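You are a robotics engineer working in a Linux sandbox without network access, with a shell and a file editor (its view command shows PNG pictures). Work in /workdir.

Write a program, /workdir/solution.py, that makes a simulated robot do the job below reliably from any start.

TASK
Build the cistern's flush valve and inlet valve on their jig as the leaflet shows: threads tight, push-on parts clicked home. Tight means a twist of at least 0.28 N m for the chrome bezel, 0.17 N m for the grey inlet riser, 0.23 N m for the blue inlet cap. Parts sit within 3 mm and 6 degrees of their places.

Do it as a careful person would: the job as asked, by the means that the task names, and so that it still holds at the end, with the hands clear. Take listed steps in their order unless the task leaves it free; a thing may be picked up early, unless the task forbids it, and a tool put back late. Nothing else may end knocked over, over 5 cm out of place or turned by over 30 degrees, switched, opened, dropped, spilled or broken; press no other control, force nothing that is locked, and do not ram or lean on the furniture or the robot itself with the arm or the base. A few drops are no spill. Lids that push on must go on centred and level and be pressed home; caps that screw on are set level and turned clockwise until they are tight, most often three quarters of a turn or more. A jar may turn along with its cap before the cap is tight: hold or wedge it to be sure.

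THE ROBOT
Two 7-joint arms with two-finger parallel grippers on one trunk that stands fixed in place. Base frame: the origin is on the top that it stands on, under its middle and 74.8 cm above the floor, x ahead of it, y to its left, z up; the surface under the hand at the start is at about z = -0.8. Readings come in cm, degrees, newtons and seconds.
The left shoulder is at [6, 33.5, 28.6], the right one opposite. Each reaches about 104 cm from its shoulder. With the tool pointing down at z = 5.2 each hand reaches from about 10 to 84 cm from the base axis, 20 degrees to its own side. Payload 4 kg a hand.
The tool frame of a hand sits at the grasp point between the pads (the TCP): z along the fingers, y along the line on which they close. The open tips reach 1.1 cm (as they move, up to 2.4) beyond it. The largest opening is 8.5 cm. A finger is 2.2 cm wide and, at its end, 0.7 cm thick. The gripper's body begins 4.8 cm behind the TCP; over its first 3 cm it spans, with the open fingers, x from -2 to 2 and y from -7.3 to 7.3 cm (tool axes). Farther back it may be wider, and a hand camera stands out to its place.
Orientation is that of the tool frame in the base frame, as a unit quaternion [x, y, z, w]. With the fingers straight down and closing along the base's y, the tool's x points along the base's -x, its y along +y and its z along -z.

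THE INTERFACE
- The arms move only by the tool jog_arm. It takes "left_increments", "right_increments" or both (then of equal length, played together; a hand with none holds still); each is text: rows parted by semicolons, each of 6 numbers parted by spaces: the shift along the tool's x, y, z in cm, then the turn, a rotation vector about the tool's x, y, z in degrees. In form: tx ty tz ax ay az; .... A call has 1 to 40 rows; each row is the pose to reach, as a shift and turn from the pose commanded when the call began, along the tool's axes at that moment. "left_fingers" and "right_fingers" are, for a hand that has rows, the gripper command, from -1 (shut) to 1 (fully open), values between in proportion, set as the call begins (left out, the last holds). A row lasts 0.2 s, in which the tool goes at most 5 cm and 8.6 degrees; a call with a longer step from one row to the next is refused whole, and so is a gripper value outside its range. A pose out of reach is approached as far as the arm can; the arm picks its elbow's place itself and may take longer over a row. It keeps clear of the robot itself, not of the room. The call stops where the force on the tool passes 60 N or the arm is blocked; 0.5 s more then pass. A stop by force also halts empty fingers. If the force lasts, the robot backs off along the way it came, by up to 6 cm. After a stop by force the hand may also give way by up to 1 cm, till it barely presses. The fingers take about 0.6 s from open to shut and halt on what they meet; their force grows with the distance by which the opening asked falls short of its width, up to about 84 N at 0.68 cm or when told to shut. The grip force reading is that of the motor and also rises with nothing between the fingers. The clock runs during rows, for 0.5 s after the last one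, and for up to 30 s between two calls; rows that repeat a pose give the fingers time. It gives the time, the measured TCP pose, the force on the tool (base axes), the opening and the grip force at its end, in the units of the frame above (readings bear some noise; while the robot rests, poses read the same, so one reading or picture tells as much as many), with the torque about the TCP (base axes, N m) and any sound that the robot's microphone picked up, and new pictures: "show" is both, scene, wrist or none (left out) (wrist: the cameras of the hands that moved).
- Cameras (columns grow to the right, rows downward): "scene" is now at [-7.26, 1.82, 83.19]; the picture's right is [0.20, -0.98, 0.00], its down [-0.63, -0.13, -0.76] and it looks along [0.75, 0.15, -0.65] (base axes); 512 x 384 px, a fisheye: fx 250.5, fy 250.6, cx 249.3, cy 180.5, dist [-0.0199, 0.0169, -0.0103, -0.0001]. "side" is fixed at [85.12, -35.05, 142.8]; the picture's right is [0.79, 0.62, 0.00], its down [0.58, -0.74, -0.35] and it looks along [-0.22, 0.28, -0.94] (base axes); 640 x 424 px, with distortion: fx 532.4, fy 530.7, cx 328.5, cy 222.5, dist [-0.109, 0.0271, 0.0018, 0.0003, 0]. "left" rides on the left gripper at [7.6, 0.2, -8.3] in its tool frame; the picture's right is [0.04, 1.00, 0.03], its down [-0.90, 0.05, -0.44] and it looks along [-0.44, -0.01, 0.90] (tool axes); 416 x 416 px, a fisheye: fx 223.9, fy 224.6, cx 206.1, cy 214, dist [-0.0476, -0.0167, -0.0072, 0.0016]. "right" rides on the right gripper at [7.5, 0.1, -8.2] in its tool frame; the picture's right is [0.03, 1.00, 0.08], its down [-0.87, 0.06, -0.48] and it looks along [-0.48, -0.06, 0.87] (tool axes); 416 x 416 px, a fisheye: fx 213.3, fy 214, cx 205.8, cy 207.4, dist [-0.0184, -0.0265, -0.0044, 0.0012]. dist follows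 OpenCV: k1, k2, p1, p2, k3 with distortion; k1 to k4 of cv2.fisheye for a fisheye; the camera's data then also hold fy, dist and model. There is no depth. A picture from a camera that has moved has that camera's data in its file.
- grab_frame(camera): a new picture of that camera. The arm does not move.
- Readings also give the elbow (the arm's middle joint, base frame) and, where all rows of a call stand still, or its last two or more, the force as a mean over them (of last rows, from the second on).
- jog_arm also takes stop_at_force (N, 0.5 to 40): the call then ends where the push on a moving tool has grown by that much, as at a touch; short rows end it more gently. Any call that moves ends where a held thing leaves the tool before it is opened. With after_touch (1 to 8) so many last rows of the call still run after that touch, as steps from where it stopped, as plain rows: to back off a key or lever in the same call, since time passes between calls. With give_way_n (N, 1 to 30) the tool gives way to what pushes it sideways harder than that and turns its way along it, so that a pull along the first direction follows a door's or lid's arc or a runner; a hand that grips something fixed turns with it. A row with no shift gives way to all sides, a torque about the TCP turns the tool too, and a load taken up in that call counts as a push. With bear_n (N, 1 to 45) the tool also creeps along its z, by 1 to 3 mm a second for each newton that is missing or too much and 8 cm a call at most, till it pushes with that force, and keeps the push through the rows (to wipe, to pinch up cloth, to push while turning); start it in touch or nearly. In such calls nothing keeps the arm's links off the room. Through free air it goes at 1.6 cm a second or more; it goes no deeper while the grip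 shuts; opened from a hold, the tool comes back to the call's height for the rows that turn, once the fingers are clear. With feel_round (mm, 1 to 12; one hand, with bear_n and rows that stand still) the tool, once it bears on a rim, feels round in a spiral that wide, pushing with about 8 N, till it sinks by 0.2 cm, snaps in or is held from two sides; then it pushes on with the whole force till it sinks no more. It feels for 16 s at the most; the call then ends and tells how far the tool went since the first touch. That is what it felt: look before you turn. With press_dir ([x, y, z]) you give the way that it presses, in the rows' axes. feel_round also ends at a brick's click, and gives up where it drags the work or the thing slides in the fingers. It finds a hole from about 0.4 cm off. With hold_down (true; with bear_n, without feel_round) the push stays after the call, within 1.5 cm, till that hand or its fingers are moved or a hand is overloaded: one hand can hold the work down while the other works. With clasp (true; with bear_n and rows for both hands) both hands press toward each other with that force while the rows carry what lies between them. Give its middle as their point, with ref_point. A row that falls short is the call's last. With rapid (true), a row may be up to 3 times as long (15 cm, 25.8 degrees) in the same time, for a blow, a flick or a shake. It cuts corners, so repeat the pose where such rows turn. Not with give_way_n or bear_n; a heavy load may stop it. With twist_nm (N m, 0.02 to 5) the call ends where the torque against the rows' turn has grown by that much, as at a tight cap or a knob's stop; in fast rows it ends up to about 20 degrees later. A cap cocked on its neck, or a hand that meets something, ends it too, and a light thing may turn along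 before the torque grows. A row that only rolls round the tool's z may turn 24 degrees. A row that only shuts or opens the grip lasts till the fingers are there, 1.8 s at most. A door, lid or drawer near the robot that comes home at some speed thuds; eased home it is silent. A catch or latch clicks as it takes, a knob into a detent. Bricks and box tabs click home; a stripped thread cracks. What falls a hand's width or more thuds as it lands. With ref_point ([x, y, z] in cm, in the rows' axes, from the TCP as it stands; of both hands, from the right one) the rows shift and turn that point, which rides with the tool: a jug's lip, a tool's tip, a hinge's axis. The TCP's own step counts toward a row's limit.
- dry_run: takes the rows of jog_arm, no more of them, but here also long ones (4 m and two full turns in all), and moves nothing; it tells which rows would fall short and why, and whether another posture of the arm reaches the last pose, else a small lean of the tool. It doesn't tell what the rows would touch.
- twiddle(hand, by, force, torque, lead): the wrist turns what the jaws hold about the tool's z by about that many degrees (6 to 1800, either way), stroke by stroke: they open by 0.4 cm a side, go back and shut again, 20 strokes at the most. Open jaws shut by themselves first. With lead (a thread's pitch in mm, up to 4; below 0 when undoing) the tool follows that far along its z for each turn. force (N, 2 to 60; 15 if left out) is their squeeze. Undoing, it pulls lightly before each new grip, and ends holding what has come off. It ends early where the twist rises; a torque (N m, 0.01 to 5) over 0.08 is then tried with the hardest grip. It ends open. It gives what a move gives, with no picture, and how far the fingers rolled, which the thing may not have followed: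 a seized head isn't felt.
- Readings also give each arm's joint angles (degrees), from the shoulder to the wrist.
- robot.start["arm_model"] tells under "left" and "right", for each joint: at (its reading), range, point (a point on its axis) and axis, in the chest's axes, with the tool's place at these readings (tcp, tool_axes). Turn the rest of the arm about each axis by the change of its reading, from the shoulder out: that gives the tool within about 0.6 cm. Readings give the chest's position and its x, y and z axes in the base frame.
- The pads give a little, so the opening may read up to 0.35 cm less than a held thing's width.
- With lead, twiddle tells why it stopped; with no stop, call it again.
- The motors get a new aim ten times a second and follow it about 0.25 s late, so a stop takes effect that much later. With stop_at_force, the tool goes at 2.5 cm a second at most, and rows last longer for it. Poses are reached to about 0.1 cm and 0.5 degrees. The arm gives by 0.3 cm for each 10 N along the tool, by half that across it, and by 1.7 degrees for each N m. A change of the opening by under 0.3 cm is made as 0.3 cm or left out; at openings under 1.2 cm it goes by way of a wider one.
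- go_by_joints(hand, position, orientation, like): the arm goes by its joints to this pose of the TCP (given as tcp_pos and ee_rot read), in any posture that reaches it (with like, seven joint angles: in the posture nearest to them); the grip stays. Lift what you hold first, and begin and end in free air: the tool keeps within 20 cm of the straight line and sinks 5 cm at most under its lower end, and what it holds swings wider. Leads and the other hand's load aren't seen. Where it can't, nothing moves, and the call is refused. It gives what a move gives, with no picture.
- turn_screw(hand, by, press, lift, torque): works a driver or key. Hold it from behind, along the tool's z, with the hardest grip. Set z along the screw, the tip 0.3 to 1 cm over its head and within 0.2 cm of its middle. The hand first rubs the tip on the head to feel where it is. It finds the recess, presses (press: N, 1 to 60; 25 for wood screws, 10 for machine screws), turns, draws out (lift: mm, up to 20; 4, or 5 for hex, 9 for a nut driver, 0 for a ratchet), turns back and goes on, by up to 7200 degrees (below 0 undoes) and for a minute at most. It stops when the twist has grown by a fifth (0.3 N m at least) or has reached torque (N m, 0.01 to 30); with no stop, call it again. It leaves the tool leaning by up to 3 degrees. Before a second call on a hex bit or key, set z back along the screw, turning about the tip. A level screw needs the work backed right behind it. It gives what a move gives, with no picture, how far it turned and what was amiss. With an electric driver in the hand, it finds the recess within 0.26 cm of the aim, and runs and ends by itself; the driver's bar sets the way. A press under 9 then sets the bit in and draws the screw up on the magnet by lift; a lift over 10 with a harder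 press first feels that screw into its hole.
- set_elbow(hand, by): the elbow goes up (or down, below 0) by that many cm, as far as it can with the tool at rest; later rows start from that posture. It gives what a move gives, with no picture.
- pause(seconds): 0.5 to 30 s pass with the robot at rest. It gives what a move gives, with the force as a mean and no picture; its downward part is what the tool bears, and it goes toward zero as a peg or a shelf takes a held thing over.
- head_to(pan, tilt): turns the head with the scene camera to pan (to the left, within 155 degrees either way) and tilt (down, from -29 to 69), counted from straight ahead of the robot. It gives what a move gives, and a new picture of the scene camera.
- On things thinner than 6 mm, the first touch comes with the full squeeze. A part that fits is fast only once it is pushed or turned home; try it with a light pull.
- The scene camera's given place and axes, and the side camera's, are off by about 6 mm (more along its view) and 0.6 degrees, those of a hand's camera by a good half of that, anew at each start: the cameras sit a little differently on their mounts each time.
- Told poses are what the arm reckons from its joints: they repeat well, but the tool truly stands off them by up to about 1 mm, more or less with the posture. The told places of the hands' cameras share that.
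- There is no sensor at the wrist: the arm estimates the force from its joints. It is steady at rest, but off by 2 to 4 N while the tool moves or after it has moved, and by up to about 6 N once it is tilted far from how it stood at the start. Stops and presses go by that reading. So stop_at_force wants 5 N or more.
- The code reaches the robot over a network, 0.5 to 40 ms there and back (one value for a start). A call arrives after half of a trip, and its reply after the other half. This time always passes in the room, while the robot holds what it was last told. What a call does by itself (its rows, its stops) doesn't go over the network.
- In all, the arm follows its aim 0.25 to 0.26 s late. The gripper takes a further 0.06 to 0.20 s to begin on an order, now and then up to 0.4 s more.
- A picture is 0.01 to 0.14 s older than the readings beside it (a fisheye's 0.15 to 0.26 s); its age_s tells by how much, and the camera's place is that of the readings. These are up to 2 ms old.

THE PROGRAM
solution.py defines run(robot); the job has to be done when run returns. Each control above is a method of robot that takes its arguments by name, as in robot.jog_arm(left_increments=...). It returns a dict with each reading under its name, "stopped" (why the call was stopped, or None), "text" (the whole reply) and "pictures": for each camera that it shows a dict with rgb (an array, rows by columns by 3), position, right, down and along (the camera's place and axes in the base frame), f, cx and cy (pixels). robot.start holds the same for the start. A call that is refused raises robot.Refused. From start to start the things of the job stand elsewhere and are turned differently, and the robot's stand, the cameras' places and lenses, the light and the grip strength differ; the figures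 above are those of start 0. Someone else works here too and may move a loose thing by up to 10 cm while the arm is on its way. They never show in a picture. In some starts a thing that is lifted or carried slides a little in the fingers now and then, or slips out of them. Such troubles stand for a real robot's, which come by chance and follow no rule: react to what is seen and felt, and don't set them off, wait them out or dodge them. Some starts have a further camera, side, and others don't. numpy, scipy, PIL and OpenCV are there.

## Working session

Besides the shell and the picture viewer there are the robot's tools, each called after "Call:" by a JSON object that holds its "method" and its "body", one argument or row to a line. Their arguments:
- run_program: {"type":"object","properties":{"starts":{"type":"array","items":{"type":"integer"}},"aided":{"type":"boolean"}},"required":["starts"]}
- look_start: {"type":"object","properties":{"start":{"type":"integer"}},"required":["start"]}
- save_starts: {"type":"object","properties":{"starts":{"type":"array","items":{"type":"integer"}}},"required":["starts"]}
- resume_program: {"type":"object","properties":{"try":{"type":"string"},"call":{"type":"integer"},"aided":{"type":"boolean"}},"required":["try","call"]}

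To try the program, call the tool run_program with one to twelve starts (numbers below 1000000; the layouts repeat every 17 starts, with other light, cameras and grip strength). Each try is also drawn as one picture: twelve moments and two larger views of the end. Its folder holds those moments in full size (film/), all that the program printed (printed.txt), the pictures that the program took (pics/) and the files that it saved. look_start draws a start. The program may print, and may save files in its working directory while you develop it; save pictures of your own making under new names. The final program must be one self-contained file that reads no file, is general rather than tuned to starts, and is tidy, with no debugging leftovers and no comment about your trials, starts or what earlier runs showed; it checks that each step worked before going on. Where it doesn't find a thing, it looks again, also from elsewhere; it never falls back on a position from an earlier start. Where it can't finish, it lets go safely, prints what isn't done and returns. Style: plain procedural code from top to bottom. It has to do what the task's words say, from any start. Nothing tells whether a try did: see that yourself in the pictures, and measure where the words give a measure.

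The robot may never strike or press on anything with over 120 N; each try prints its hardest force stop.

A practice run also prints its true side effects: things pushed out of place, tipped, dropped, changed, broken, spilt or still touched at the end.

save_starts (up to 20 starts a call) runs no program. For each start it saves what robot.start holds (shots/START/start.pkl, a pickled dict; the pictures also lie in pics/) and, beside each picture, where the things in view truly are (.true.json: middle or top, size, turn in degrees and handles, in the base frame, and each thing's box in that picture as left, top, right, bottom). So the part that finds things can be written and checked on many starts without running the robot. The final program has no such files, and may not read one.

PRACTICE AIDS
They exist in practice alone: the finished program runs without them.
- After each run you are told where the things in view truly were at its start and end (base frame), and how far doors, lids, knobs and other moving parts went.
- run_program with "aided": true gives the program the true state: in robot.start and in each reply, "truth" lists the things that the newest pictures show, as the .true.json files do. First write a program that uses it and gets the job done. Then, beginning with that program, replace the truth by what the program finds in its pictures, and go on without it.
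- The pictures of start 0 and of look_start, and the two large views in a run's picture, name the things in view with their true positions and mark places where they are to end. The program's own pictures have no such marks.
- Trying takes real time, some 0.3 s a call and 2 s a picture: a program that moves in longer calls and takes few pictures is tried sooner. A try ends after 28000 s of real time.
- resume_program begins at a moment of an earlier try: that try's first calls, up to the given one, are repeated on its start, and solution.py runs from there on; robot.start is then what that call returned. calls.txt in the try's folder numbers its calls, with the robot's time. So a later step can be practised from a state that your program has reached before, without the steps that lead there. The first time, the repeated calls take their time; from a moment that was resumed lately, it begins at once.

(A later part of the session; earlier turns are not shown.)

```bash
cd /workdir/dev; cat p7_handle.py p8_mount.py e7.py e8.py dbg.py mkres.py
```

```text
# ---------------------------------------------------------------- picking up and setting down

def held_part(hand):
    load, (position, axes) = world["held"][hand], pose_of(hand)
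    return {"foot": position + axes @ load["foot"], "axis": axes @ load["axis"]}


def holding(load, part, axes):
    """The pose nearest to these axes in which the tool has the load at the part's place."""
    axes = swing(axes @ load["axis"], part["axis"]) @ axes
    return part["foot"] - axes @ load["foot"], axes


def aim(hand, position, axes):
    """Goes to a pose in free air, again if need be, until the tool is close on it."""
    for _ in range(5):
        glide(hand, position, axes, hold=1)
        if np.linalg.norm(pose_of(hand)[0] - position) < 0.06:
            break


def lower(hand, position, axes=None, force=7.0):
    """Goes down to a pose or until something is in the way. Returns by how much it fell short."""
    glide(hand, position, axes, step=1.0, stop_at_force=force)
    return pose_of(hand)[0][2] - position[2]


def sight(name, views):
    """The loose part's place as close views show it, starting from where it is thought to be."""
    images, screens = [likeness(view, name) for view in views], screens_for(name)
    return polish(name, rate(name, world["parts"][name], views, images, screens), views, images, screens)


def sight_load(hand, view):
    """Measures in a picture how the load sits in the fingers, where it may have slid or turned."""
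    load, (position, axes) = world["held"][hand], pose_of(hand)
    body, pose = body_of(load["name"]), pose_from(held_part(hand))
    pads = position + (tip_reach(load["width"]) - 0.6) * axes[:, 2]
    best = fit([view], body, pose, (0.1, 0.1, 0.02, 0.2, 0.3, 0.2, 0), frame=axes, pivot=pads)
    best_score = edge_score([view], body, best) + 0.07
    for x, z, turn in itertools.product((-0.5, 0, 0.5), (0, 0.5), (-7, 0, 7)):
        guess = (pads + axes @ [x, 0, z] + turned(turn * axes[:, 1]) @ (pose[0] - pads),
                 turned(turn * axes[:, 1]) @ pose[1], pose[2])
        guess = fit([view], body, guess, (0.3, 0.1, 0.3, 0.5, 3, 0.5, 0), frame=axes, pivot=pads, reaches=(6, 4, 3, 2, 1.5))
        score = edge_score([view], body, guess) - 0.003 * angle_between(guess[1][:, 2], pose[1][:, 2])
        if score > best_score:
            best, best_score = guess, score
    load.update(in_tool({"foot": best[0], "axis": best[1][:, 2]}, position, axes))
    return best_score


def check_grip(hand):
    load = world["held"][hand]
    firm = load["name"] in RUBBER or world["now"][hand + "_gripper_force"] > 5.0
    if not firm or abs(opening(hand) - load["width"] + 0.1) > 0.4:
        raise Trouble("the fingers do not hold the %s" % load["name"])


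def pick(grip):
    """Takes a part up, after a look at it from just above."""
    hand, load = grip["hand"], dict(grip["load"])
    name = load["name"]
    set_fingers(hand, max(grip["width"], 3.5))
    travel(hand, grip["position"] + grip["rise"] * UP, grip["axes"])
    expected, part = world["parts"][name], sight(name, [look(hand)])
    if part["score"] < 0.25:
        raise Trouble("the %s is not where it was" % name)
    world["parts"][name] = part
    if np.linalg.norm(part["foot"] - expected["foot"]) > 1.0 or angle_between(part["axis"], expected["axis"]) > 12:
        raise Trouble("the %s lies otherwise than it seemed" % name)
    position, axes = holding(load, part, grip["axes"])
    glide(hand, position + (grip["rise"] - 2.0) * UP, axes, width=grip["width"], hold=1)
    if lower(hand, position, axes) > 0.2:
        raise Trouble("something is in the fingers' way at the %s" % name)
    aim(hand, position, axes)
    set_fingers(hand, load["width"] - GRIPS[name][3])
    world["held"][hand] = dict(load, **in_tool(part, *pose_of(hand)))
    world["held"][hand]["foot"][1] = 0.0
    sight_load(hand, look(hand))
    check_grip(hand)
    del world["parts"][name]
    shift(hand, grip["rise"] * UP, step=1.5)
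    check_grip(hand)


def release(hand, width, rise):
    """Opens the fingers and goes up. The part is noted where it was let go."""
    name, part = world["held"][hand]["name"], held_part(hand)
    del world["held"][hand]
    world["parts"][name] = part
    set_fingers(hand, width)
    shift(hand, rise * UP, step=1.5)


def set_down(hand, tilt):
    """Puts the load on a free spot of the bench, its axis so far from upright."""
    load = world["held"][hand]
    name = load["name"]
    down = plan_setting_down(hand, load, tilt, free_spots(name))
    if down is None:
        raise Trouble("there is no place for the %s" % name)
    place = {"foot": down["position"] + down["axes"] @ load["foot"], "axis": down["axes"] @ load["axis"]}
    travel(hand, down["position"] + down["rise"] * UP, down["axes"])
    glide(hand, down["position"] + 2.0 * UP, down["axes"], step=1.5)
    sight_load(hand, look(hand))
    check_grip(hand)
    position, axes = holding(load, place, down["axes"])
    glide(hand, position + 0.7 * UP, axes)
    lower(hand, position - 0.1 * UP, axes, 5.0)
    release(hand, down["width"], down["rise"])
    world["parts"][name] = place


def transfer(grip):
    pick(grip)
    set_down(grip["hand"], grip["tilt"])


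def make_room(name):
    """Moves a loose neighbour that keeps the hands from this part."""
    here = middle_of(name, world["parts"][name])
    apart = {n: np.linalg.norm(middle_of(n, world["parts"][n]) - here) for n in loose_parts() if n != name}
    neighbours, culprits = [n for n in sorted(apart, key=apart.get)[:3] if apart[n] < 25], []
    for neighbour in neighbours:
        part = world["parts"].pop(neighbour)
        culprits += [neighbour] * bool(plan_direct(name) or plan_transfer(name))
        world["parts"][neighbour] = part
    for neighbour in parts_on(name) + culprits + neighbours:
        grip = None if parts_on(neighbour) else plan_transfer(neighbour)
        if grip:
            return transfer(grip)
    raise Trouble("no hand can get at the %s" % name)


def put_aside(name):
    """One step toward having the part stand free. Returns whether it was the part itself that moved."""
    grip = None if parts_on(name) else plan_transfer(name)
    if grip:
        transfer(grip)
    else:
        make_room(name)
    return bool(grip)


# ---------------------------------------------------------------- mounting

def stack_on(boss):
    """The boss with all that is built on it, as a body whose origin is under the boss."""
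    rings = [(0,) + ring[1:] for ring in JIG["rings"] if ring[0] == boss]
    rings += [(0, 0, low + HOMES[name][1], high + HOMES[name][1], inner, outer)
              for name in world["mounted"] if HOMES[name][0] == boss for low, high, inner, outer in RINGS[name]]
    return {"rings": rings, "boxes": []}


def sight_home(name, view, screens):
    """Where the part's home is in this view, going by the top of the stack that it goes on."""
    boss, height = HOMES[name]
    stack = stack_on(boss)
    top = max(ring[3] for ring in stack["rings"])
    stack["rings"] = [ring for ring in stack["rings"] if ring[3] > top - 4.0]
    pose = (from_body(world["jig"], [boss, 0, 0]), np.eye(3), world["scale"])
    pose = fit([view], stack, pose, (0.15, 0.15, 0.01, 0, 0, 0, 0), screens, reaches=(5, 4, 3, 2, 1.5))
    return {"foot": from_body(pose, [0, 0, height]), "axis": UP, "score": edge_score([view], stack, pose, screens)}


PRESS={'gasket':4.3,'seat':3.8,'seal':2.2,'tube':0.9,'float':2.5,'tower':2.1,'ring':2.5,'button':0,'cup':3.0,'filter':0.8,'diaphragm':0}
def mount_part(hand):
    load=world['held'][hand]; name=load['name']; down=plan_mounting(hand,load); world['sounds']=[]
    travel(hand,down['position']+(down['rise']+1)*UP,down['axes'])
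    v=look(hand); sight_load(hand,v); check_grip(hand)
    home=sight_home(name,v,[(body_of(name),pose_from(held_part(hand)))]); world['goal']=home['foot']
    log(' home',name,home['foot']-home_of(name)['foot'],home['score'])
    position,axes=holding(load,home,down['axes'])
    aim(hand,position+(entry_height(name)+0.4)*UP,axes)
    short=lower(hand,position-0.4*UP,axes,6)-0.4; wait(); o=[name,'stop %.2f'%short,str(world['sounds'])]
    v=look(hand); tr(v,name,held_part(hand))
    if short>entry_height(name)-0.2 and name not in RUBBER:
        r=play(hand,np.zeros((3,6)),bear_n=8,feel_round=3); log(r['text'][:400]); o+=['feel %.2f'%(pose_of(hand)[0][2]-position[2])]
    if name in('bezel','riser','cap'):
        play(hand,np.zeros((6,6)),bear_n=6); part=held_part(hand); world['held'].clear()
        for k in range(2):
            r=note(world['robot'].twiddle(hand=hand,by=900,force=20,torque={'bezel':.36,'riser':.23,'cap':.30}[name],lead=3)); log(r['text'][:500]); log({k:v for k,v in r.items() if not any(w in k for w in ('left','right','chest','head','pictures','text','truth','clock','taken')) and v})
            v=look(hand); tr(v,name)
    else:
        if name not in('gasket','seal','diaphragm'):
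          for f in (10,18,26):
            if 'snap' in str(world['sounds']): break
            play(hand,np.zeros((6,6)),bear_n=f); o+=['b%d %.2f'%(f,pose_of(hand)[0][2]-position[2])]
        o+=[str(world['sounds'])]; world['held'].clear()
    set_fingers(hand,down['width']); top=home['foot']+length(name)*UP
    glide(hand,np.r_[top[:2],max(top[2],home['foot'][2]+entry_height(name))+4.5]); v=look(hand); tr(v,name); 
    t=v['truth'].get(FULL[name]); o+=['h%.2f'%((t['centre'][2]-length(name)/2-world['bench'])/world['scale'])] if t else []
    if name in PRESS and not (world['sounds'] and 'snap' in str(world['sounds'][-1])):
        pw=PRESS[name]*world['scale']; set_fingers(hand,pw); z=top+tip_reach(pw)*UP; lower(hand,z-0.6*UP,None,6); o+=['touch %.2f'%(pose_of(hand)[0][2]-z[2])]
        for f in (10,20,32,45):
            play(hand,np.zeros((6,6)),bear_n=f); o+=['p%d %.2f'%(f,pose_of(hand)[0][2]-z[2])]
            if world['sounds'] and 'snap' in str(world['sounds'][-1]): break
        glide(hand,np.r_[top[:2],max(top[2],home['foot'][2]+entry_height(name))+5.5]); set_fingers(hand,6); v=look(hand); tr(v,name)
        t=v['truth'].get(FULL[name]); o+=['h%.2f'%((t['centre'][2]-length(name)/2-world['bench'])/world['scale'])] if t else []
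    log('RESULT',*o,world['sounds']); world['parts'][name]=home_of(name); world['mounted'].append(name); del world['goal']
def run(robot):
    world.update(robot=robot, now=robot.start, held={}, parts={}, mounted=[], bench=-0.4, scale=0.97, mounts={h:np.zeros(6) for h in HANDS})
    world['arms']={h:measure_arm(h) for h in HANDS}
    V=survey()
    for n in SEARCH_ORDER: world['parts'][n]=search(n,V,world['jig'][0],55)
    log('SURVEY',world['mounts'],world['bench'],world['scale'],{n:round(p['score'],2) for n,p in world['parts'].items()})
    pickle.dump({k: v for k, v in world.items() if k not in ('robot', 'now')},open('world.pkl','wb'))
    try:
        for n in HOMES:
            while gets_hemmed_in(n): world['step']=n; put_aside(n)
        for n in HOMES:
            world['step']=n; log('STEP',n)
            for k in range(4):
                g=None if parts_on(n) else plan_direct(n)
                if g: break
                put_aside(n)
            pick(g); mount_part(g['hand'])
    except Trouble as e:
        print('TROUBLE',world['step'],e); log('TROUBLE',e); look(world['lasthand'])
def T(h,n):
    v=look(h); t=v['truth'][FULL[n]]; return np.array(t['centre']),t['top_z'] if 'top_z' in t else t['foot_top_z'][1]
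def trial(h,n,kind,tips,sq,rel,xo=0):
    s=world['scale']; w=2*GRIPS[n][0]*s; b=world['bench']; R=world['R']
    c,_=T(h,n); world['parts'][n]['foot']=np.r_[c[:2],b]; P=sight(n,[look(h)]); f=np.r_[P['foot'][:2],b]
    op,cl,yo={'out':(w+1.2,w-sq,0),'in':(1.2,2.33*s+sq,0),'wall':(2.2,sq,2.45*s)}[kind]
    q=f+R[:,1]*yo+R[:,0]*xo+(tips+tip_reach(cl))*UP
    glide(h,q+1.5*UP,R,width=op,hold=2); aim(h,q,R); set_fingers(h,cl); z0=pose_of(h)[0][2]; wd=opening(h); f0=force_on(h)[2]
    shift(h,3*UP,step=1); shift(h,[3,0,0],(0,0,20)); shift(h,[-3,0,0],(0,0,-20)); c1,top=T(h,n); tz=pose_of(h)[0][2]-tip_reach(wd)
    glide(h,q+rel*UP,R,step=.7,hold=1); f1=force_on(h)[2]; set_fingers(h,op); shift(h,3*UP,step=1); c2,_=T(h,n)
    print(n[:3],kind,tips,sq,rel,xo,'| tips %.2f sq %.2f F%.0f| mid-tips %.1f thick %.1f F%.0f| moved'%(z0-b-tip_reach(wd),w-wd,f0,c1[2]-tz,2*(top-c1[2]),f1),np.round((c2-c)@R,1))
    for k in range(3):
        if c2[2]<b+1.2: break
        set_fingers(h,8.5)
        play(h,[[0,0,d,0,0,0] for d in (12,12,0,0,12,12,0,0)],rapid=True); c2,_=T(h,n); print('shaken',c2)
    if c2[2]>b+1.2: raise Trouble('stuck')
def run(robot):
    restore(robot); h='left' if pose_of('left')[0][2]<20 else 'right'; p,R=pose_of(h); world['R']=tool_axes(bearing(R[:,0]))
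    lower(h,p-5*UP,world['R'],6); wait(); print('touch',pose_of(h)[0][2]-tip_reach(opening(h))-world['bench'],opening(h)); world['bench']=pose_of(h)[0][2]-tip_reach(opening(h)); glide(h,p)
    for a in [('out',.06,.3,.45),('out',.06,.5,.45),('out',.06,.7,.45),('out',.15,.5,.45),('out',-.15,.5,.6),('in',.06,.3,.45),('in',.06,.6,.45),('wall',.06,.7,.3),('wall',.06,.62,.3)]*2+[('out',.06,.5,.45,.55),('out',.06,.5,0.1),('out',.06,.5,-0.1)]:
        trial(h,'gasket',*a)
import pickle, sys, time
N=[0]
def look(h, tag=None):
    tag = tag or sys._getframe(1).f_code.co_name.replace('_','')+'-'+world.get('step','')
    wait()
    r = world['robot'].grab_frame(camera=h)
    c = dict(r['pictures'][h]); c['hand'] = h; c['tag'] = tag; c['truth'] = r.get('truth')
    c['read'] = {k: v for k, v in world['now'].items() if k not in ('pictures', 'text', 'truth')}
    c['world'] = {k: v for k, v in world.items() if k not in ('robot', 'now', 'views')}
    pickle.dump(c, open('v%03d_%s.pkl' % (N[0], tag), 'wb')); N[0] += 1
    v=make_view(h,c); v['truth']={t['name']:t for t in (c['truth'] or [])}
    return v
snap=look
FULL={'gasket':'black base gasket','seat':'grey valve seat','seal':'red flush seal','tube':'white overflow tube','float':'blue float','tower':'white valve tower','bezel':'chrome bezel','ring':'teal ring button','button':'green centre button','riser':'grey inlet riser','cup':'black float cup','filter':'yellow inlet filter','diaphragm':'orange diaphragm','cap':'blue inlet cap'}
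np.set_printoptions(precision=2,suppress=True,linewidth=170)
LOG=open('log.txt','w',buffering=1)
def log(*a): print(*a,file=LOG)
CALLS=[0]
_note=note
def note(r):
    world['now']=r
    fr=[]; f=sys._getframe(1)
    while f and len(fr)<5:
        fr.append(f.f_code.co_name); 
        if 'hand' in f.f_locals and len(fr)<4: world['lasthand']=f.f_locals['hand']
        f=f.f_back
    h=world.get('lasthand','left'); p,R=pose_of(h); L=world['held'].get(h)
    s=''
    if L and 'goal' in world: s='d%s'%np.round(p+R@L['foot']-world['goal'],2)
    log('   %s t%.0f %s'%('<'.join(n for n in fr if n not in('play','shift','run','<module>','w'))[:26],r['clock'],h[0]),p,s,'F',force_on(h),'Tz%.2f'%r[h+'_ft_torque'][2],'w',opening(h),r[h+'_gripper_force'],(r['stopped'] or '')[15:90],('HEARD '+str(r['heard'])) if r.get('heard') else '')
    if r.get('heard'): world.setdefault('sounds',[]).append(r['heard'])
    return _note(r)
def tr(v,name,part=None):
    t=v['truth'].get(FULL[name])
    if t: log('  TRUTH',name,t['centre'],'tilt',t.get('tilt'),'yaw',t.get('yaw'),t.get('foot_top_z',t.get('top_z')),'h%.2f'%((t['centre'][2]-length(name)/2-world['bench'])/world['scale']), ('err %s'%(part['foot']+part['axis']*length(name)/2-t['centre'])) if part else '')
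_sight=sight
def sight(name,views):
    e=world['parts'][name]; p=_sight(name,views); log(' sight',name,p['foot']-e['foot'],p['axis'],'score %.2f'%p['score']); tr(views[0],name,p); return p
_sight_load=sight_load
def sight_load(hand,view):
    L=world['held'][hand]; f,a=L['foot'].copy(),L['axis'].copy(); s=_sight_load(hand,view)
    log(' load',L['name'],L['foot'],'moved',L['foot']-f,(L['axis']-a)*57,'score %.2f'%s); tr(view,L['name'],held_part(hand)); return s
# mkres.py RUN VIEWINDEX extra files: builds solution.py with the world as it was at that view
import sys,glob,pickle,base64,zlib
run,k=sys.argv[1],int(sys.argv[2]); F=sorted(glob.glob(f'/workdir/runs/{run}/v*.pkl')); c=pickle.load(open(F[k],'rb'))
calls=[l.split()[0] for l in open(f'/workdir/runs/{run}/calls.txt') if 'grab_frame' in l][-len(F):]
src=''.join(open(f).read() for f in sorted(glob.glob('/workdir/dev/p[0-9]*.py')))+open('/workdir/dev/dbg.py').read()
src+='import base64,zlib\ndef restore(robot):\n    world.update(pickle.loads(zlib.decompress(base64.b64decode(%r))),robot=robot,now=robot.start)\n'%base64.b64encode(zlib.compress(pickle.dumps(c['world'])))
src+=''.join(open('/workdir/dev/'+f).read() for f in sys.argv[3:])
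open('/workdir/solution.py','w').write(src); compile(src,'s','exec'); print(F[k],'call',calls[k])
```

```bash
cd /workdir/dev; cat p3_see.py p4_room.py
```

```text
# ---------------------------------------------------------------- pictures

def project(view, points):
    """Pixels of base-frame points in a hand camera's fisheye picture."""
    local = (points - view["eye"]) @ view["axes"]
    out = np.hypot(local[..., 0], local[..., 1]) + 1e-9
    angle = np.arctan2(out, local[..., 2])
    k, square = view["dist"], angle * angle
    bent = angle * (1 + square * (k[0] + square * (k[1] + square * (k[2] + square * k[3]))))
    bent = np.where(angle > 1.25, 10.0, bent)
    return local[..., :2] * (bent / out)[..., None] * view["focal"] + view["centre"]


def sample(image, pixels):
    """Interpolated values at pixels of any array shape; zero outside the image."""
    flat = pixels.reshape(-1, 2).astype(np.float32)
    grid = np.zeros((len(flat) // 256 + 1, 256, 2), np.float32)
    grid.reshape(-1, 2)[:len(flat)] = flat
    values = cv2.remap(image, grid, None, cv2.INTER_LINEAR)
    return values.reshape((-1,) + image.shape[2:])[:len(flat)].reshape(pixels.shape[:-1] + image.shape[2:])


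def blur(image, sigma):
    return cv2.GaussianBlur(image, (0, 0), sigma)


def mount(view, error):
    """Sets a view's true place from the told one and the error of the camera's mount."""
    view["eye"] = view["told_eye"] + view["told_axes"] @ error[:3]
    view["axes"] = view["told_axes"] @ turned(error[3:6])


def mask_gripper(view):
    """Marks the pixels that show the room, not the own gripper or the lens's dark border."""
    rows, columns = np.indices(view["log"].shape[:2])
    free = (np.hypot(columns - view["centre"][0], rows - view["centre"][1]) < 1.04 * view["focal"][0]).astype(np.uint8)
    half, tip = view["width"] / 2, tip_reach(view["width"])
    pad = [(x, y, z) for x in (-1.15, 1.15) for y in (half, half + 1.1) for z in (tip, tip - 4)]
    joint = [(x, y, z) for x in (-2, 2) for y in (half - 0.1, half + 3.4) for z in (tip - 3.9, tip - 6)]
    knuckle = [(x, y, -8.0) for x in (-2, 2) for y in (0.3, 4.0, 7.6)]
    palm = [(x, y, z) for x in (-3, 0, 3) for y in (0, 2, 4) for z in (-5.5, -9)]
    for corners, side in itertools.product((pad, joint + knuckle, palm), (-1, 1)):
        corners = np.array(corners) * [1, side, 1]
        between = (corners[:, None] + (corners - corners[:, None]) * np.linspace(0, 1, 9)[:, None, None, None])
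        pixels = project(view, between.reshape(-1, 3) @ view["tool"].T + view["tcp"])
        pixels = pixels[np.abs(pixels - view["centre"]).max(axis=1) < 600]
        if len(pixels) > 2:
            cv2.fillConvexPoly(free, cv2.convexHull(np.round(pixels).astype(np.int32)), 0)
    view["free"] = cv2.erode(free, np.ones((3, 3), np.uint8), borderValue=0).astype(np.float32)


def make_view(hand, picture):
    """A picture with its camera, in log colours, and the direction of the edge at each pixel."""
    log = np.log(picture["rgb"].astype(np.float32) + 12.0)
    smooth = blur(log, 0.7)
    dx, dy = cv2.Sobel(smooth, cv2.CV_32F, 1, 0) / 8, cv2.Sobel(smooth, cv2.CV_32F, 0, 1) / 8
    xx, yy, xy = (dx * dx).mean(axis=2), (dy * dy).mean(axis=2), (dx * dy).mean(axis=2)
    floor = 0.02 ** 2 + (1.2 * np.exp(-smooth.mean(axis=2))) ** 2
    tcp, tool = pose_of(hand)
    view = {"hand": hand, "tcp": tcp, "tool": tool, "width": opening(hand), "log": log,
            "tone": blur(picture["rgb"].astype(np.float32), 0.6),
            "edge": np.dstack([xx - yy, 2 * xy]) / (xx + yy + floor)[..., None],
            "told_eye": np.array(picture["position"], float),
            "told_axes": np.column_stack([picture["right"], picture["down"], picture["along"]]),
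            "focal": np.array([picture["f"], picture["fy"]]),
            "centre": np.array([picture["cx"], picture["cy"]]), "dist": picture["dist"]}
    mount(view, world["mounts"][hand])
    mask_gripper(view)
    return view


def look(hand):
    """A picture from this hand's camera, once the arm has come to rest."""
    wait()
    return make_view(hand, world["robot"].grab_frame(camera=hand)["pictures"][hand])


# ---------------------------------------------------------------- fitting shapes to edges

def hidden(body, points, eye):
    """Which points the body hides from the eye; all in the body's frame."""
    ray = eye - points
    ray = np.where(np.abs(ray) < 1e-9, 1e-9, ray)
    result = np.zeros(len(points), bool)
    skin = 0.025

    def span(axis, low, high):
        a, b = (low - points[:, axis]) / ray[:, axis], (high - points[:, axis]) / ray[:, axis]
        return np.minimum(a, b), np.maximum(a, b)

    for x, y, low, high, inner, outer in body["rings"]:
        enter, leave = span(2, low + skin, high - skin)
        flat = points[:, :2] - (x, y)
        a, b, c = (ray[:, :2] ** 2).sum(axis=1), (flat * ray[:, :2]).sum(axis=1), (flat ** 2).sum(axis=1)
        root = np.sqrt(np.maximum(b * b - a * (c - (outer - skin) ** 2), 0))
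        enter = np.maximum(np.maximum(enter, (-b - root) / a), 0)
        leave = np.minimum(np.minimum(leave, (-b + root) / a), 1)
        farthest = np.maximum(c + enter * (2 * b + enter * a), c + leave * (2 * b + leave * a))
        result |= (enter < leave) & (farthest > (inner + skin) ** 2)
    for x, y, low, high, half_x, half_y in body["boxes"]:
        spans = np.array([span(0, x - half_x + skin, x + half_x - skin), span(1, y - half_y + skin, y + half_y - skin),
                          span(2, low + skin, high - skin)])
        result |= np.maximum(spans[:, 0].max(axis=0), 0) < np.minimum(spans[:, 1].min(axis=0), 1)
    return result


def outline(body, eye, spacing):
    """Points on the edges and contours that the eye sees of a body, and their directions."""
    points, tangents = [], []

    def line(start, end):
        count = int(np.ceil(np.linalg.norm(np.subtract(end, start)) / spacing))
        points.append(np.linspace(start, end, 2 * count + 1)[1::2])
        tangents.append(np.tile(unit(np.subtract(end, start)), (count, 1)))

    circles = [(x, y, z, r) for x, y, low, high, inner, outer in body["rings"]
               for z in (low, high) for r in (inner, outer) if r > 0]
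    for x, y, z, r in circles:
        if circles.count((x, y, z, r)) == 1:
            t = np.linspace(0, 2 * np.pi, max(8, int(2 * np.pi * r / spacing)), endpoint=False)
            points.append(np.c_[x + r * np.cos(t), y + r * np.sin(t), np.full(len(t), z)])
            tangents.append(np.c_[-np.sin(t), np.cos(t), np.zeros(len(t))])
    for x, y, low, high, _, outer in body["rings"]:
        away = eye[:2] - (x, y)
        if np.linalg.norm(away) > 1.3 * outer:
            for side in (-1, 1):
                touch = (x, y, 0) + outer * level(bearing(away) + side * np.degrees(np.arccos(outer / np.linalg.norm(away))))
                line(touch + low * UP, touch + high * UP)
    for x, y, low, high, half_x, half_y in body["boxes"]:
        corners = [(x + a * half_x, y + b * half_y) for a, b in ((-1, -1), (1, -1), (1, 1), (-1, 1))]
        for i in range(4):
            line(corners[i - 1] + (high,), corners[i] + (high,))
            if high - low > 0.5:
                line(corners[i - 1] + (low,), corners[i] + (low,))
                line(corners[i] + (low,), corners[i] + (high,))
    points, tangents = np.vstack(points), np.vstack(tangents)
    seen = ~hidden(body, points, eye)
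    return points[seen], tangents[seen]


def pose_from(part):
    """A part's place as (origin, axes, scale)."""
    return part["foot"], swing(UP, part["axis"]), world["scale"]


def to_body(pose, points):
    return (points - pose[0]) @ pose[1] / pose[2]


def from_body(pose, points):
    return pose[0] + pose[2] * np.asarray(points, float) @ pose[1].T


def in_sight(view, points, screens):
    """Which points neither the gripper nor any of the screens, pairs of body and pose, hides."""
    seen = sample(view["free"], project(view, points)) > 0.99
    for body, pose in screens:
        seen &= ~hidden(body, to_body(pose, points), to_body(pose, view["eye"]))
    return seen


def seen_edges(view, body, pose, screens=(), pixels_apart=3.0):
    """The body's edge points in sight, their pixels, and their normals in the picture."""
    eye = to_body(pose, view["eye"])
    points, tangents = outline(body, eye, pixels_apart * np.linalg.norm(eye) / view["focal"][0])
    points, tangents = from_body(pose, points), tangents @ pose[1].T
    seen = in_sight(view, points, screens)
    points, tangents = points[seen], tangents[seen]
    pixels = project(view, points)
    along = unit(project(view, points + 0.01 * tangents) - pixels)
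    return points, pixels, along[:, ::-1] * [-1, 1]


def edge_match(view, pixels, normals):
    """From -1 to 1 for each pixel: how clearly an edge with this normal passes there."""
    doubled = np.c_[normals[:, 0] ** 2 - normals[:, 1] ** 2, 2 * normals[:, 0] * normals[:, 1]]
    return (sample(view["edge"], pixels) * doubled).sum(axis=-1)


def nearest_edges(view, pixels, normals, reach):
    """How far along each normal the likeliest edge lies, and how far it can be trusted."""
    offsets = np.arange(-reach - 1.0, reach + 1.01, 0.5)
    spots = pixels[:, None] + offsets[:, None] * normals[:, None]
    along = (normals[:, ::-1] * [-1, 1])[:, None]
    profile = np.mean([sample(view["tone"], spots + s * along) for s in (-1, 0, 1)], axis=0)
    slope = np.linalg.norm(profile[:, 2:] - profile[:, :-2], axis=2)
    offsets = offsets[1:-1]
    peak = np.zeros_like(slope, bool)
    peak[:, 1:-1] = (slope[:, 1:-1] >= slope[:, :-2]) & (slope[:, 1:-1] > slope[:, 2:])
    peak &= sample(view["free"], spots[:, 1:-1]) > 0.99
    clear = slope / (slope + 6.0 + 0.06 * profile[:, 1:-1].mean(axis=2))
    best = np.clip(np.argmax(peak * clear * np.exp(-0.5 * (offsets / reach) ** 2), axis=1), 1, len(offsets) - 2)
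    row = np.arange(len(pixels))
    before, at, after = slope[row, best - 1], slope[row, best], slope[row, best + 1]
    fine = 0.25 * (before - after) / np.minimum(before - 2 * at + after, -1e-6)
    return offsets[best] + np.clip(fine, -0.25, 0.25), peak[row, best] * clear[row, best] ** 2


def edge_score(views, body, pose, screens=()):
    """The share of the body's outline along which the views show an edge."""
    matches = []
    for view in views:
        _, pixels, normals = seen_edges(view, body, pose, screens)
        miss, trust = nearest_edges(view, pixels, normals, 2.0)
        matches.append(np.maximum(edge_match(view, pixels, normals), 0) * (trust > 0) * np.exp(-(miss / 1.6) ** 4))
    matches = np.concatenate(matches)
    return matches.sum() / (len(matches) + 5)


def fit(views, body, pose, doubt, screens=(), frame=None, pivot=None, reaches=(4, 3, 2, 1.5, 1.5)):
    """Moves a body onto the edges in the views.

    doubt holds seven standard deviations of the first guess: the shift and the turn about
    the pivot, both along the frame's axes, and the share by which its size may be off.
    """
    frame = np.eye(3) if frame is None else frame
    pivot = pose[0] if pivot is None else pivot
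    doubt = np.array(doubt, float)
    change, now = np.zeros(7), pose
    for reach in reaches:
        slopes, misses, trusts = [], [], []
        for view in views:
            points, pixels, normals = seen_edges(view, body, now, screens)
            miss, trust = nearest_edges(view, pixels, normals, reach)
            pull = np.stack([((project(view, points + 0.01 * e) - pixels) * normals).sum(axis=1) / 0.01
                             for e in np.eye(3)], axis=1)
            arm = points - pivot - frame @ change[:3]
            slopes.append(np.c_[pull @ frame, np.radians(np.cross(arm, pull) @ frame), (pull * arm).sum(axis=1)])
            misses.append(miss)
            trusts.append(trust)
        slopes, misses, trusts = np.vstack(slopes), np.concatenate(misses), np.concatenate(trusts)
        misses, slopes = misses + slopes @ change, slopes * doubt
        guess = change / np.maximum(doubt, 1e-12)
        for width in (0.6 * reach, 0.4 * reach, 0.3 * reach):
            weight = trusts / (1 + ((misses - slopes @ guess) / width) ** 2) ** 2 / (0.5 * reach) ** 2
            guess = np.linalg.solve((slopes.T * weight) @ slopes + np.eye(7), (slopes.T * weight) @ misses)
        change = guess * doubt
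        turn, size = turned(frame @ change[3:6]), 1 + change[6]
        now = (pivot + frame @ change[:3] + size * turn @ (pose[0] - pivot), turn @ pose[1], pose[2] * size)
    return now


# ---------------------------------------------------------------- the bench and what is fixed on it

def plane_grid(middle, half, cell, height):
    steps = np.arange(-half, half + cell / 2, cell, dtype=np.float32)
    x, y = np.meshgrid(middle[0] + steps, middle[1] + steps)
    return np.dstack([x, y, np.full_like(x, height)])


def plane_map(views, images, grid):
    """The mean at each point of what the views' images hold there."""
    total, count = 0.0, 0.01
    for view, image in zip(views, images):
        pixels = project(view, grid)
        seen = sample(view["free"], pixels)
        total, count = total + seen * sample(image, pixels), count + seen
    return total / count


def peaks(score, apart, count):
    """Rows and columns of the highest local maxima."""
    rows, columns = np.nonzero((score == ndimage.maximum_filter(score, 2 * apart + 1)) & (score > 0))
    best = np.argsort(-score[rows, columns])[:count]
    return list(zip(rows[best], columns[best]))


def tint(log):
    """Brightness, red over green and green over blue."""
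    return log @ np.array([[1 / 3, 1, 0], [1 / 3, -1, 1], [1 / 3, 0, -1]], np.float32)


def measure_wood(views):
    """The bench's colour as one camera sees it."""
    grid = plane_grid((38, 0), 24, 1.0, world["bench"])
    colours = [sample(view["log"], project(view, grid))[in_sight(view, grid, ())] for view in views]
    return np.median(np.vstack(colours), axis=0)


def bare_wood(view):
    off = tint(blur(view["log"], 0.8) - world["wood"][view["hand"]])
    return view["free"] * (np.hypot(off[..., 1], off[..., 2]) < 0.16) * (np.abs(off[..., 0]) < 0.4)


def find_jig(views):
    """The dark plate with the two bosses: its pose and how well it matches."""
    grid = plane_grid((45, 0), 50, 0.5, world["bench"] + 0.8)
    darkness = [np.clip((world["wood"][v["hand"]][0] - v["log"][..., 0]) / 0.6, 0, 1) for v in views]
    dark = plane_map(views, darkness, grid)
    patch, yaws, scores = plane_grid((0, 0), 14, 0.5, 0), np.arange(0, 180, 7.5), []
    for yaw in yaws:
        beyond = (np.abs(patch @ about("z", yaw))[..., :2] - JIG["boxes"][0][4:]).max(axis=2)
        inside, rim = beyond < -0.3, (beyond > 0) & (beyond < 2.5)
        scores.append(cv2.filter2D(dark, -1, inside / inside.sum() - rim / rim.sum()))
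    scores, poses = np.array(scores), []
    for (row, column), flip in itertools.product(peaks(scores.max(axis=0), 12, 3), (0, 180)):
        yaw = yaws[np.argmax(scores[:, row, column])] + flip
        pose = (grid[row, column] - 0.8 * UP, about("z", yaw), world["scale"])
        poses.append(fit(views, JIG, pose, (1, 1, 0.5, 0, 0, 5, 0.03), reaches=(5, 4, 3, 3)))
    return max(poses, key=lambda pose: boss_match(views, pose))


def boss_match(views, pose):
    """How well the jig's outline matches, each view being allowed its own small shift."""
    near = sorted(views, key=lambda v: -len(seen_edges(v, JIG, pose)[0]))[:3]
    return np.mean([edge_score([v], JIG, fit([v], JIG, pose, (0.4, 0.4, 0.4, 0, 0, 1, 0))) for v in near])


def find_leaflet(views, jig):
    """The sheet that leans behind the jig: where paper lies within its border and wood without."""
    def border(inset):
        points = [(x, inset, 0) for x in np.linspace(-19, 19, 8)]
        return points + [(side * (21 - inset), y, 0) for side in (-1, 1) for y in (2, 6, 10, 14)]

    points = np.array(border(1.0) + border(-1.0)) @ about("x", 60).T
    origins = jig[0] + np.array(list(itertools.product(range(-18, 19), range(11, 28), [0.2]))) @ jig[1].T
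    paper = [np.clip((world["wood"][v["hand"]] - v["log"]) @ np.float32([1, 0, -1]) / 0.3, 0, 1) for v in views]
    best_score, best = -np.inf, None
    for yaw, size in itertools.product(range(-15, 16, 3), (0.92, 0.98, 1.04, 1.1)):
        axes = jig[1] @ about("z", yaw)
        found = plane_map(views, paper, origins[:, None] + size * points @ axes.T)
        scores = found[:, :16].mean(axis=1) - found[:, 16:].mean(axis=1)
        if scores.max() > best_score:
            best_score, best = scores.max(), (origins[np.argmax(scores)], axes @ about("x", 60), size)
    return fit(views, SHEET, best, (1, 1, 0.1, 1, 1, 2, 0.03), reaches=(5, 4, 3, 2))


def find_rack(views, jig, side):
    """The rack that is screwed down beside the jig on this side."""
    guess = (jig[0] + jig[1] @ [25.0 * side, 10.5, 0], jig[1], jig[2])
    return fit(views, RACK, guess, (0.3, 0.3, 0, 0, 0, 0.5, 0))


def solids_of(body, pose):
    solids = [drum(from_body(pose, [x, y, low]), from_body(pose, [x, y, high]), outer * pose[2])
              for x, y, low, high, _, outer in body["rings"]]
    for x, y, low, high, half_x, half_y in body["boxes"]:
        half = np.array([half_x, half_y, (high - low) / 2]) * pose[2]
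        solids.append(block(from_body(pose, [x, y, (low + high) / 2]), pose[1], half))
    return solids


def map_room(views, jig):
    """Notes all that stays where it is. The jig stands square in the middle of the bench."""
    sheet, racks = find_leaflet(views, jig), [find_rack(views, jig, side) for side in (-1, 1)]
    world.update(jig=jig, racks=racks, scale=jig[2])
    world["screens"] = [(JIG, jig), (SHEET, sheet)] + [(RACK, rack) for rack in racks]
    solids = [solid for body, pose in world["screens"] for solid in solids_of(body, pose)]
    solids += [block(pose[0], pose[1], np.array([half, 1.1, 0.5]) * pose[2])
               for pose, half in zip([jig] + racks, (11.4, 8.7, 8.7))]
    stand = (sheet[0], about("z", bearing(sheet[1][:, 0])), sheet[2])
    solids += [block(from_body(stand, [0, 20 - half, 0]), stand[1], np.array([21, half, high]) * sheet[2])
               for half, high in ((8, 6), (5, 16), (2.5, 26))]
    solids += [block(jig[0] + jig[1] @ middle, jig[1], half) for middle, half in
               (([0, 52, 0], [99, 10, 200]), ([75, 0, 0], [10, 99, 200]), ([-80, 0, 0], [10, 99, 30]))]
    world["fixtures"] = solids


def grain_on_bench(view, grid, cell):
    """The wood's grain laid on the bench plane, and where it is usable."""
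    grey, wood = view["log"].mean(axis=2), view["wood"]
    rays = grid - view["eye"].astype(np.float32)
    distance = np.linalg.norm(rays, axis=2)
    spread = 0.4 * cell * view["focal"][0] / np.median(distance)
    if spread > 0.6:
        grey = blur(grey * wood, spread) / (blur(wood, spread) + 1e-6)
    pixels = project(view, grid)
    usable = (sample(wood, pixels) > 0.99).astype(np.float32)
    grey = sample(grey, pixels) * usable
    fine, coarse = (blur(grey, s) / (blur(usable, s) + 1e-6) for s in (1.0, 3.0))
    sharp = distance ** 2 / -rays[..., 2] / view["focal"][0] < 3 * cell
    return fine - coarse, cv2.erode(usable, np.ones((3, 3), np.uint8)) * sharp


def pad_offset(view):
    """How far from their true place the open fingers seem to be, along the camera's axes."""
    view = dict(view, free=np.ones_like(view["free"]))
    poses = [(view["tcp"] + view["tool"] @ [x, 0, z], view["tool"][:, [1, 2, 0]], 1.0)
             for x in (-0.1, 0, 0.1) for z in (-0.3, -0.15, 0, 0.15)]
    pose = max(poses, key=lambda pose: edge_score([view], PADS, pose))
    pose = fit([view], PADS, pose, (0.2, 0.2, 0.2, 0, 0, 0, 0), reaches=(4, 3, 2, 2))
    return (pose[0] - view["tcp"]) @ view["told_axes"]


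def calibrate(views, middle):
    """The error of one camera's mount, and the bench's height.

    They are those at which the views agree on the wood's grain and show the fingers where they are.
    """
    expected = np.r_[np.zeros(6), world["bench"]]
    doubt = np.array([0.3, 0.3, 0.4, 0.35, 0.35, 0.35, 1.0])
    guess = expected.copy()
    for view in views:
        view["wood"] = cv2.erode(bare_wood(view), np.ones((7, 7), np.uint8))
    for step, cell in enumerate([0.8] * 6 + [0.4] * 6 + [0.2] * 9 + [0.1] * 4):
        grid = plane_grid(middle, min(30, 200 * cell), cell, guess[6])
        for view in views:
            mount(view, guess)
        if step in (16, 19, 22):
            expected[:3], doubt[:3] = guess[:3] - np.median([pad_offset(v) for v in views], axis=0), 0.003
        prior = np.diag(doubt ** -2)
        grain, weight = np.array([grain_on_bench(view, grid, cell) for view in views]).swapaxes(0, 1)
        weight *= weight.sum(axis=0) >= 2
        mean = (grain * weight).sum(axis=0) / (weight.sum(axis=0) + 1e-6)
        noise = 1.5 * np.median(np.abs(grain - mean)[weight > 0])
        weight /= 1 + ((grain - mean) / (2.5 * noise)) ** 2
        share = weight / (weight.sum(axis=0) + 1e-6)
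        mean = (grain * share).sum(axis=0)
        rise_y, rise_x = np.gradient(mean, cell)
        slopes = np.zeros(grain.shape + (7,), np.float32)
        for view, slope in zip(views, slopes):
            rays = grid - view["eye"]
            pull = np.dstack([rise_x, rise_y, -(rise_x * rays[..., 0] + rise_y * rays[..., 1]) / rays[..., 2]])
            slope[:] = np.dstack([-pull @ view["axes"], -np.radians(np.cross(rays, pull) @ view["axes"]), pull[..., 2]])
        slopes -= (slopes * share[..., None]).sum(axis=0)
        used = weight > 0
        weighted = slopes[used].T * (weight[used] / (12 * noise ** 2)).astype(float)
        guess -= 1.3 * np.linalg.solve(weighted @ slopes[used] + prior,
                                       weighted @ (grain - mean)[used] + prior @ (guess - expected))
    for view in views:
        mount(view, guess)
    return guess[:6], guess[6]


def overview(hand):
    """Pictures of the whole bench from high above."""
    side, views = (1 if hand == "left" else -1), []
    for x, y, heading, lean in ((32, 20, 70, 25), (50, 10, 0, 35), (50, 0, -70, 30), (26, 10, -150, 20)):
        travel(hand, np.array([x, side * y, 34.0]), tool_axes(side * heading, lean))
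        views.append(look(hand))
    return views


def close_ups(hand, spot, sides, nearest):
    """Pictures of a spot from those sides that the hand can get to, as near as there is room."""
    outward, views = bearing(spot - world["arms"][hand]["shoulder"]), []
    for heading, wished in sides:
        for lean, farther in itertools.product((wished, 0, 35, 50), (0, 3, 6, 10, 14)):
            axes = tool_axes(outward + heading, lean)
            position = spot - (nearest + farther) * axes[:, 2]
            posture = inverse(hand, position, axes)
            if posture is not None and arm_gaps(hand, posture, obstacles(hand)).min() > 1.2:
                travel(hand, position, axes)
                views.append(look(hand))
                break
    return views


def survey():
    """Looks the bench over, calibrates both hand cameras on it and maps it. Returns the pictures."""
    world["fixtures"] = [block([60, 0, 0], np.eye(3), [42, 70, 29.5])]
    for hand in HANDS:
        glide(hand, np.r_[pose_of(hand)[0][:2], 40.0])
    views = {hand: overview(hand) for hand in HANDS}
    world["wood"] = {hand: measure_wood(views[hand]) for hand in HANDS}
    jig = find_jig(views["left"] + views["right"])
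    map_room(views["left"] + views["right"], jig)
    world["fixtures"] += [block([45, 0, 0], np.eye(3), [60, 70, 10.5])]
    world["fixtures"] += [block(rack[0], rack[1], [6, 2, 16]) for rack in world["racks"]]
    heights = []
    for hand in reversed(HANDS):
        views[hand] += close_ups(hand, jig[0], ((-135, 20), (-45, 0), (45, 20), (135, 0)), 14)
        for end in (-45, 45):
            spot = jig[0] + jig[1] @ [end, -5, 0]
            if spot[0] > 20:
                views[hand] += close_ups(hand, spot, [(0, 35)], 26)
        world["mounts"][hand], height = calibrate(views[hand], jig[0])
        heights.append(height)
    world["bench"] = np.mean(heights)
    views = views["left"] + views["right"]
    jig = fit(views, JIG, (np.r_[jig[0][:2], world["bench"]], jig[1], jig[2]),
              (0.5, 0.5, 0, 0, 0, 2, 0.02), reaches=(6, 4, 3, 2, 1.5, 1.5))
    if edge_score(views, JIG, jig) < 0.3:
        raise Trouble("the jig was not found")
    map_room(views, jig)
    return views
```

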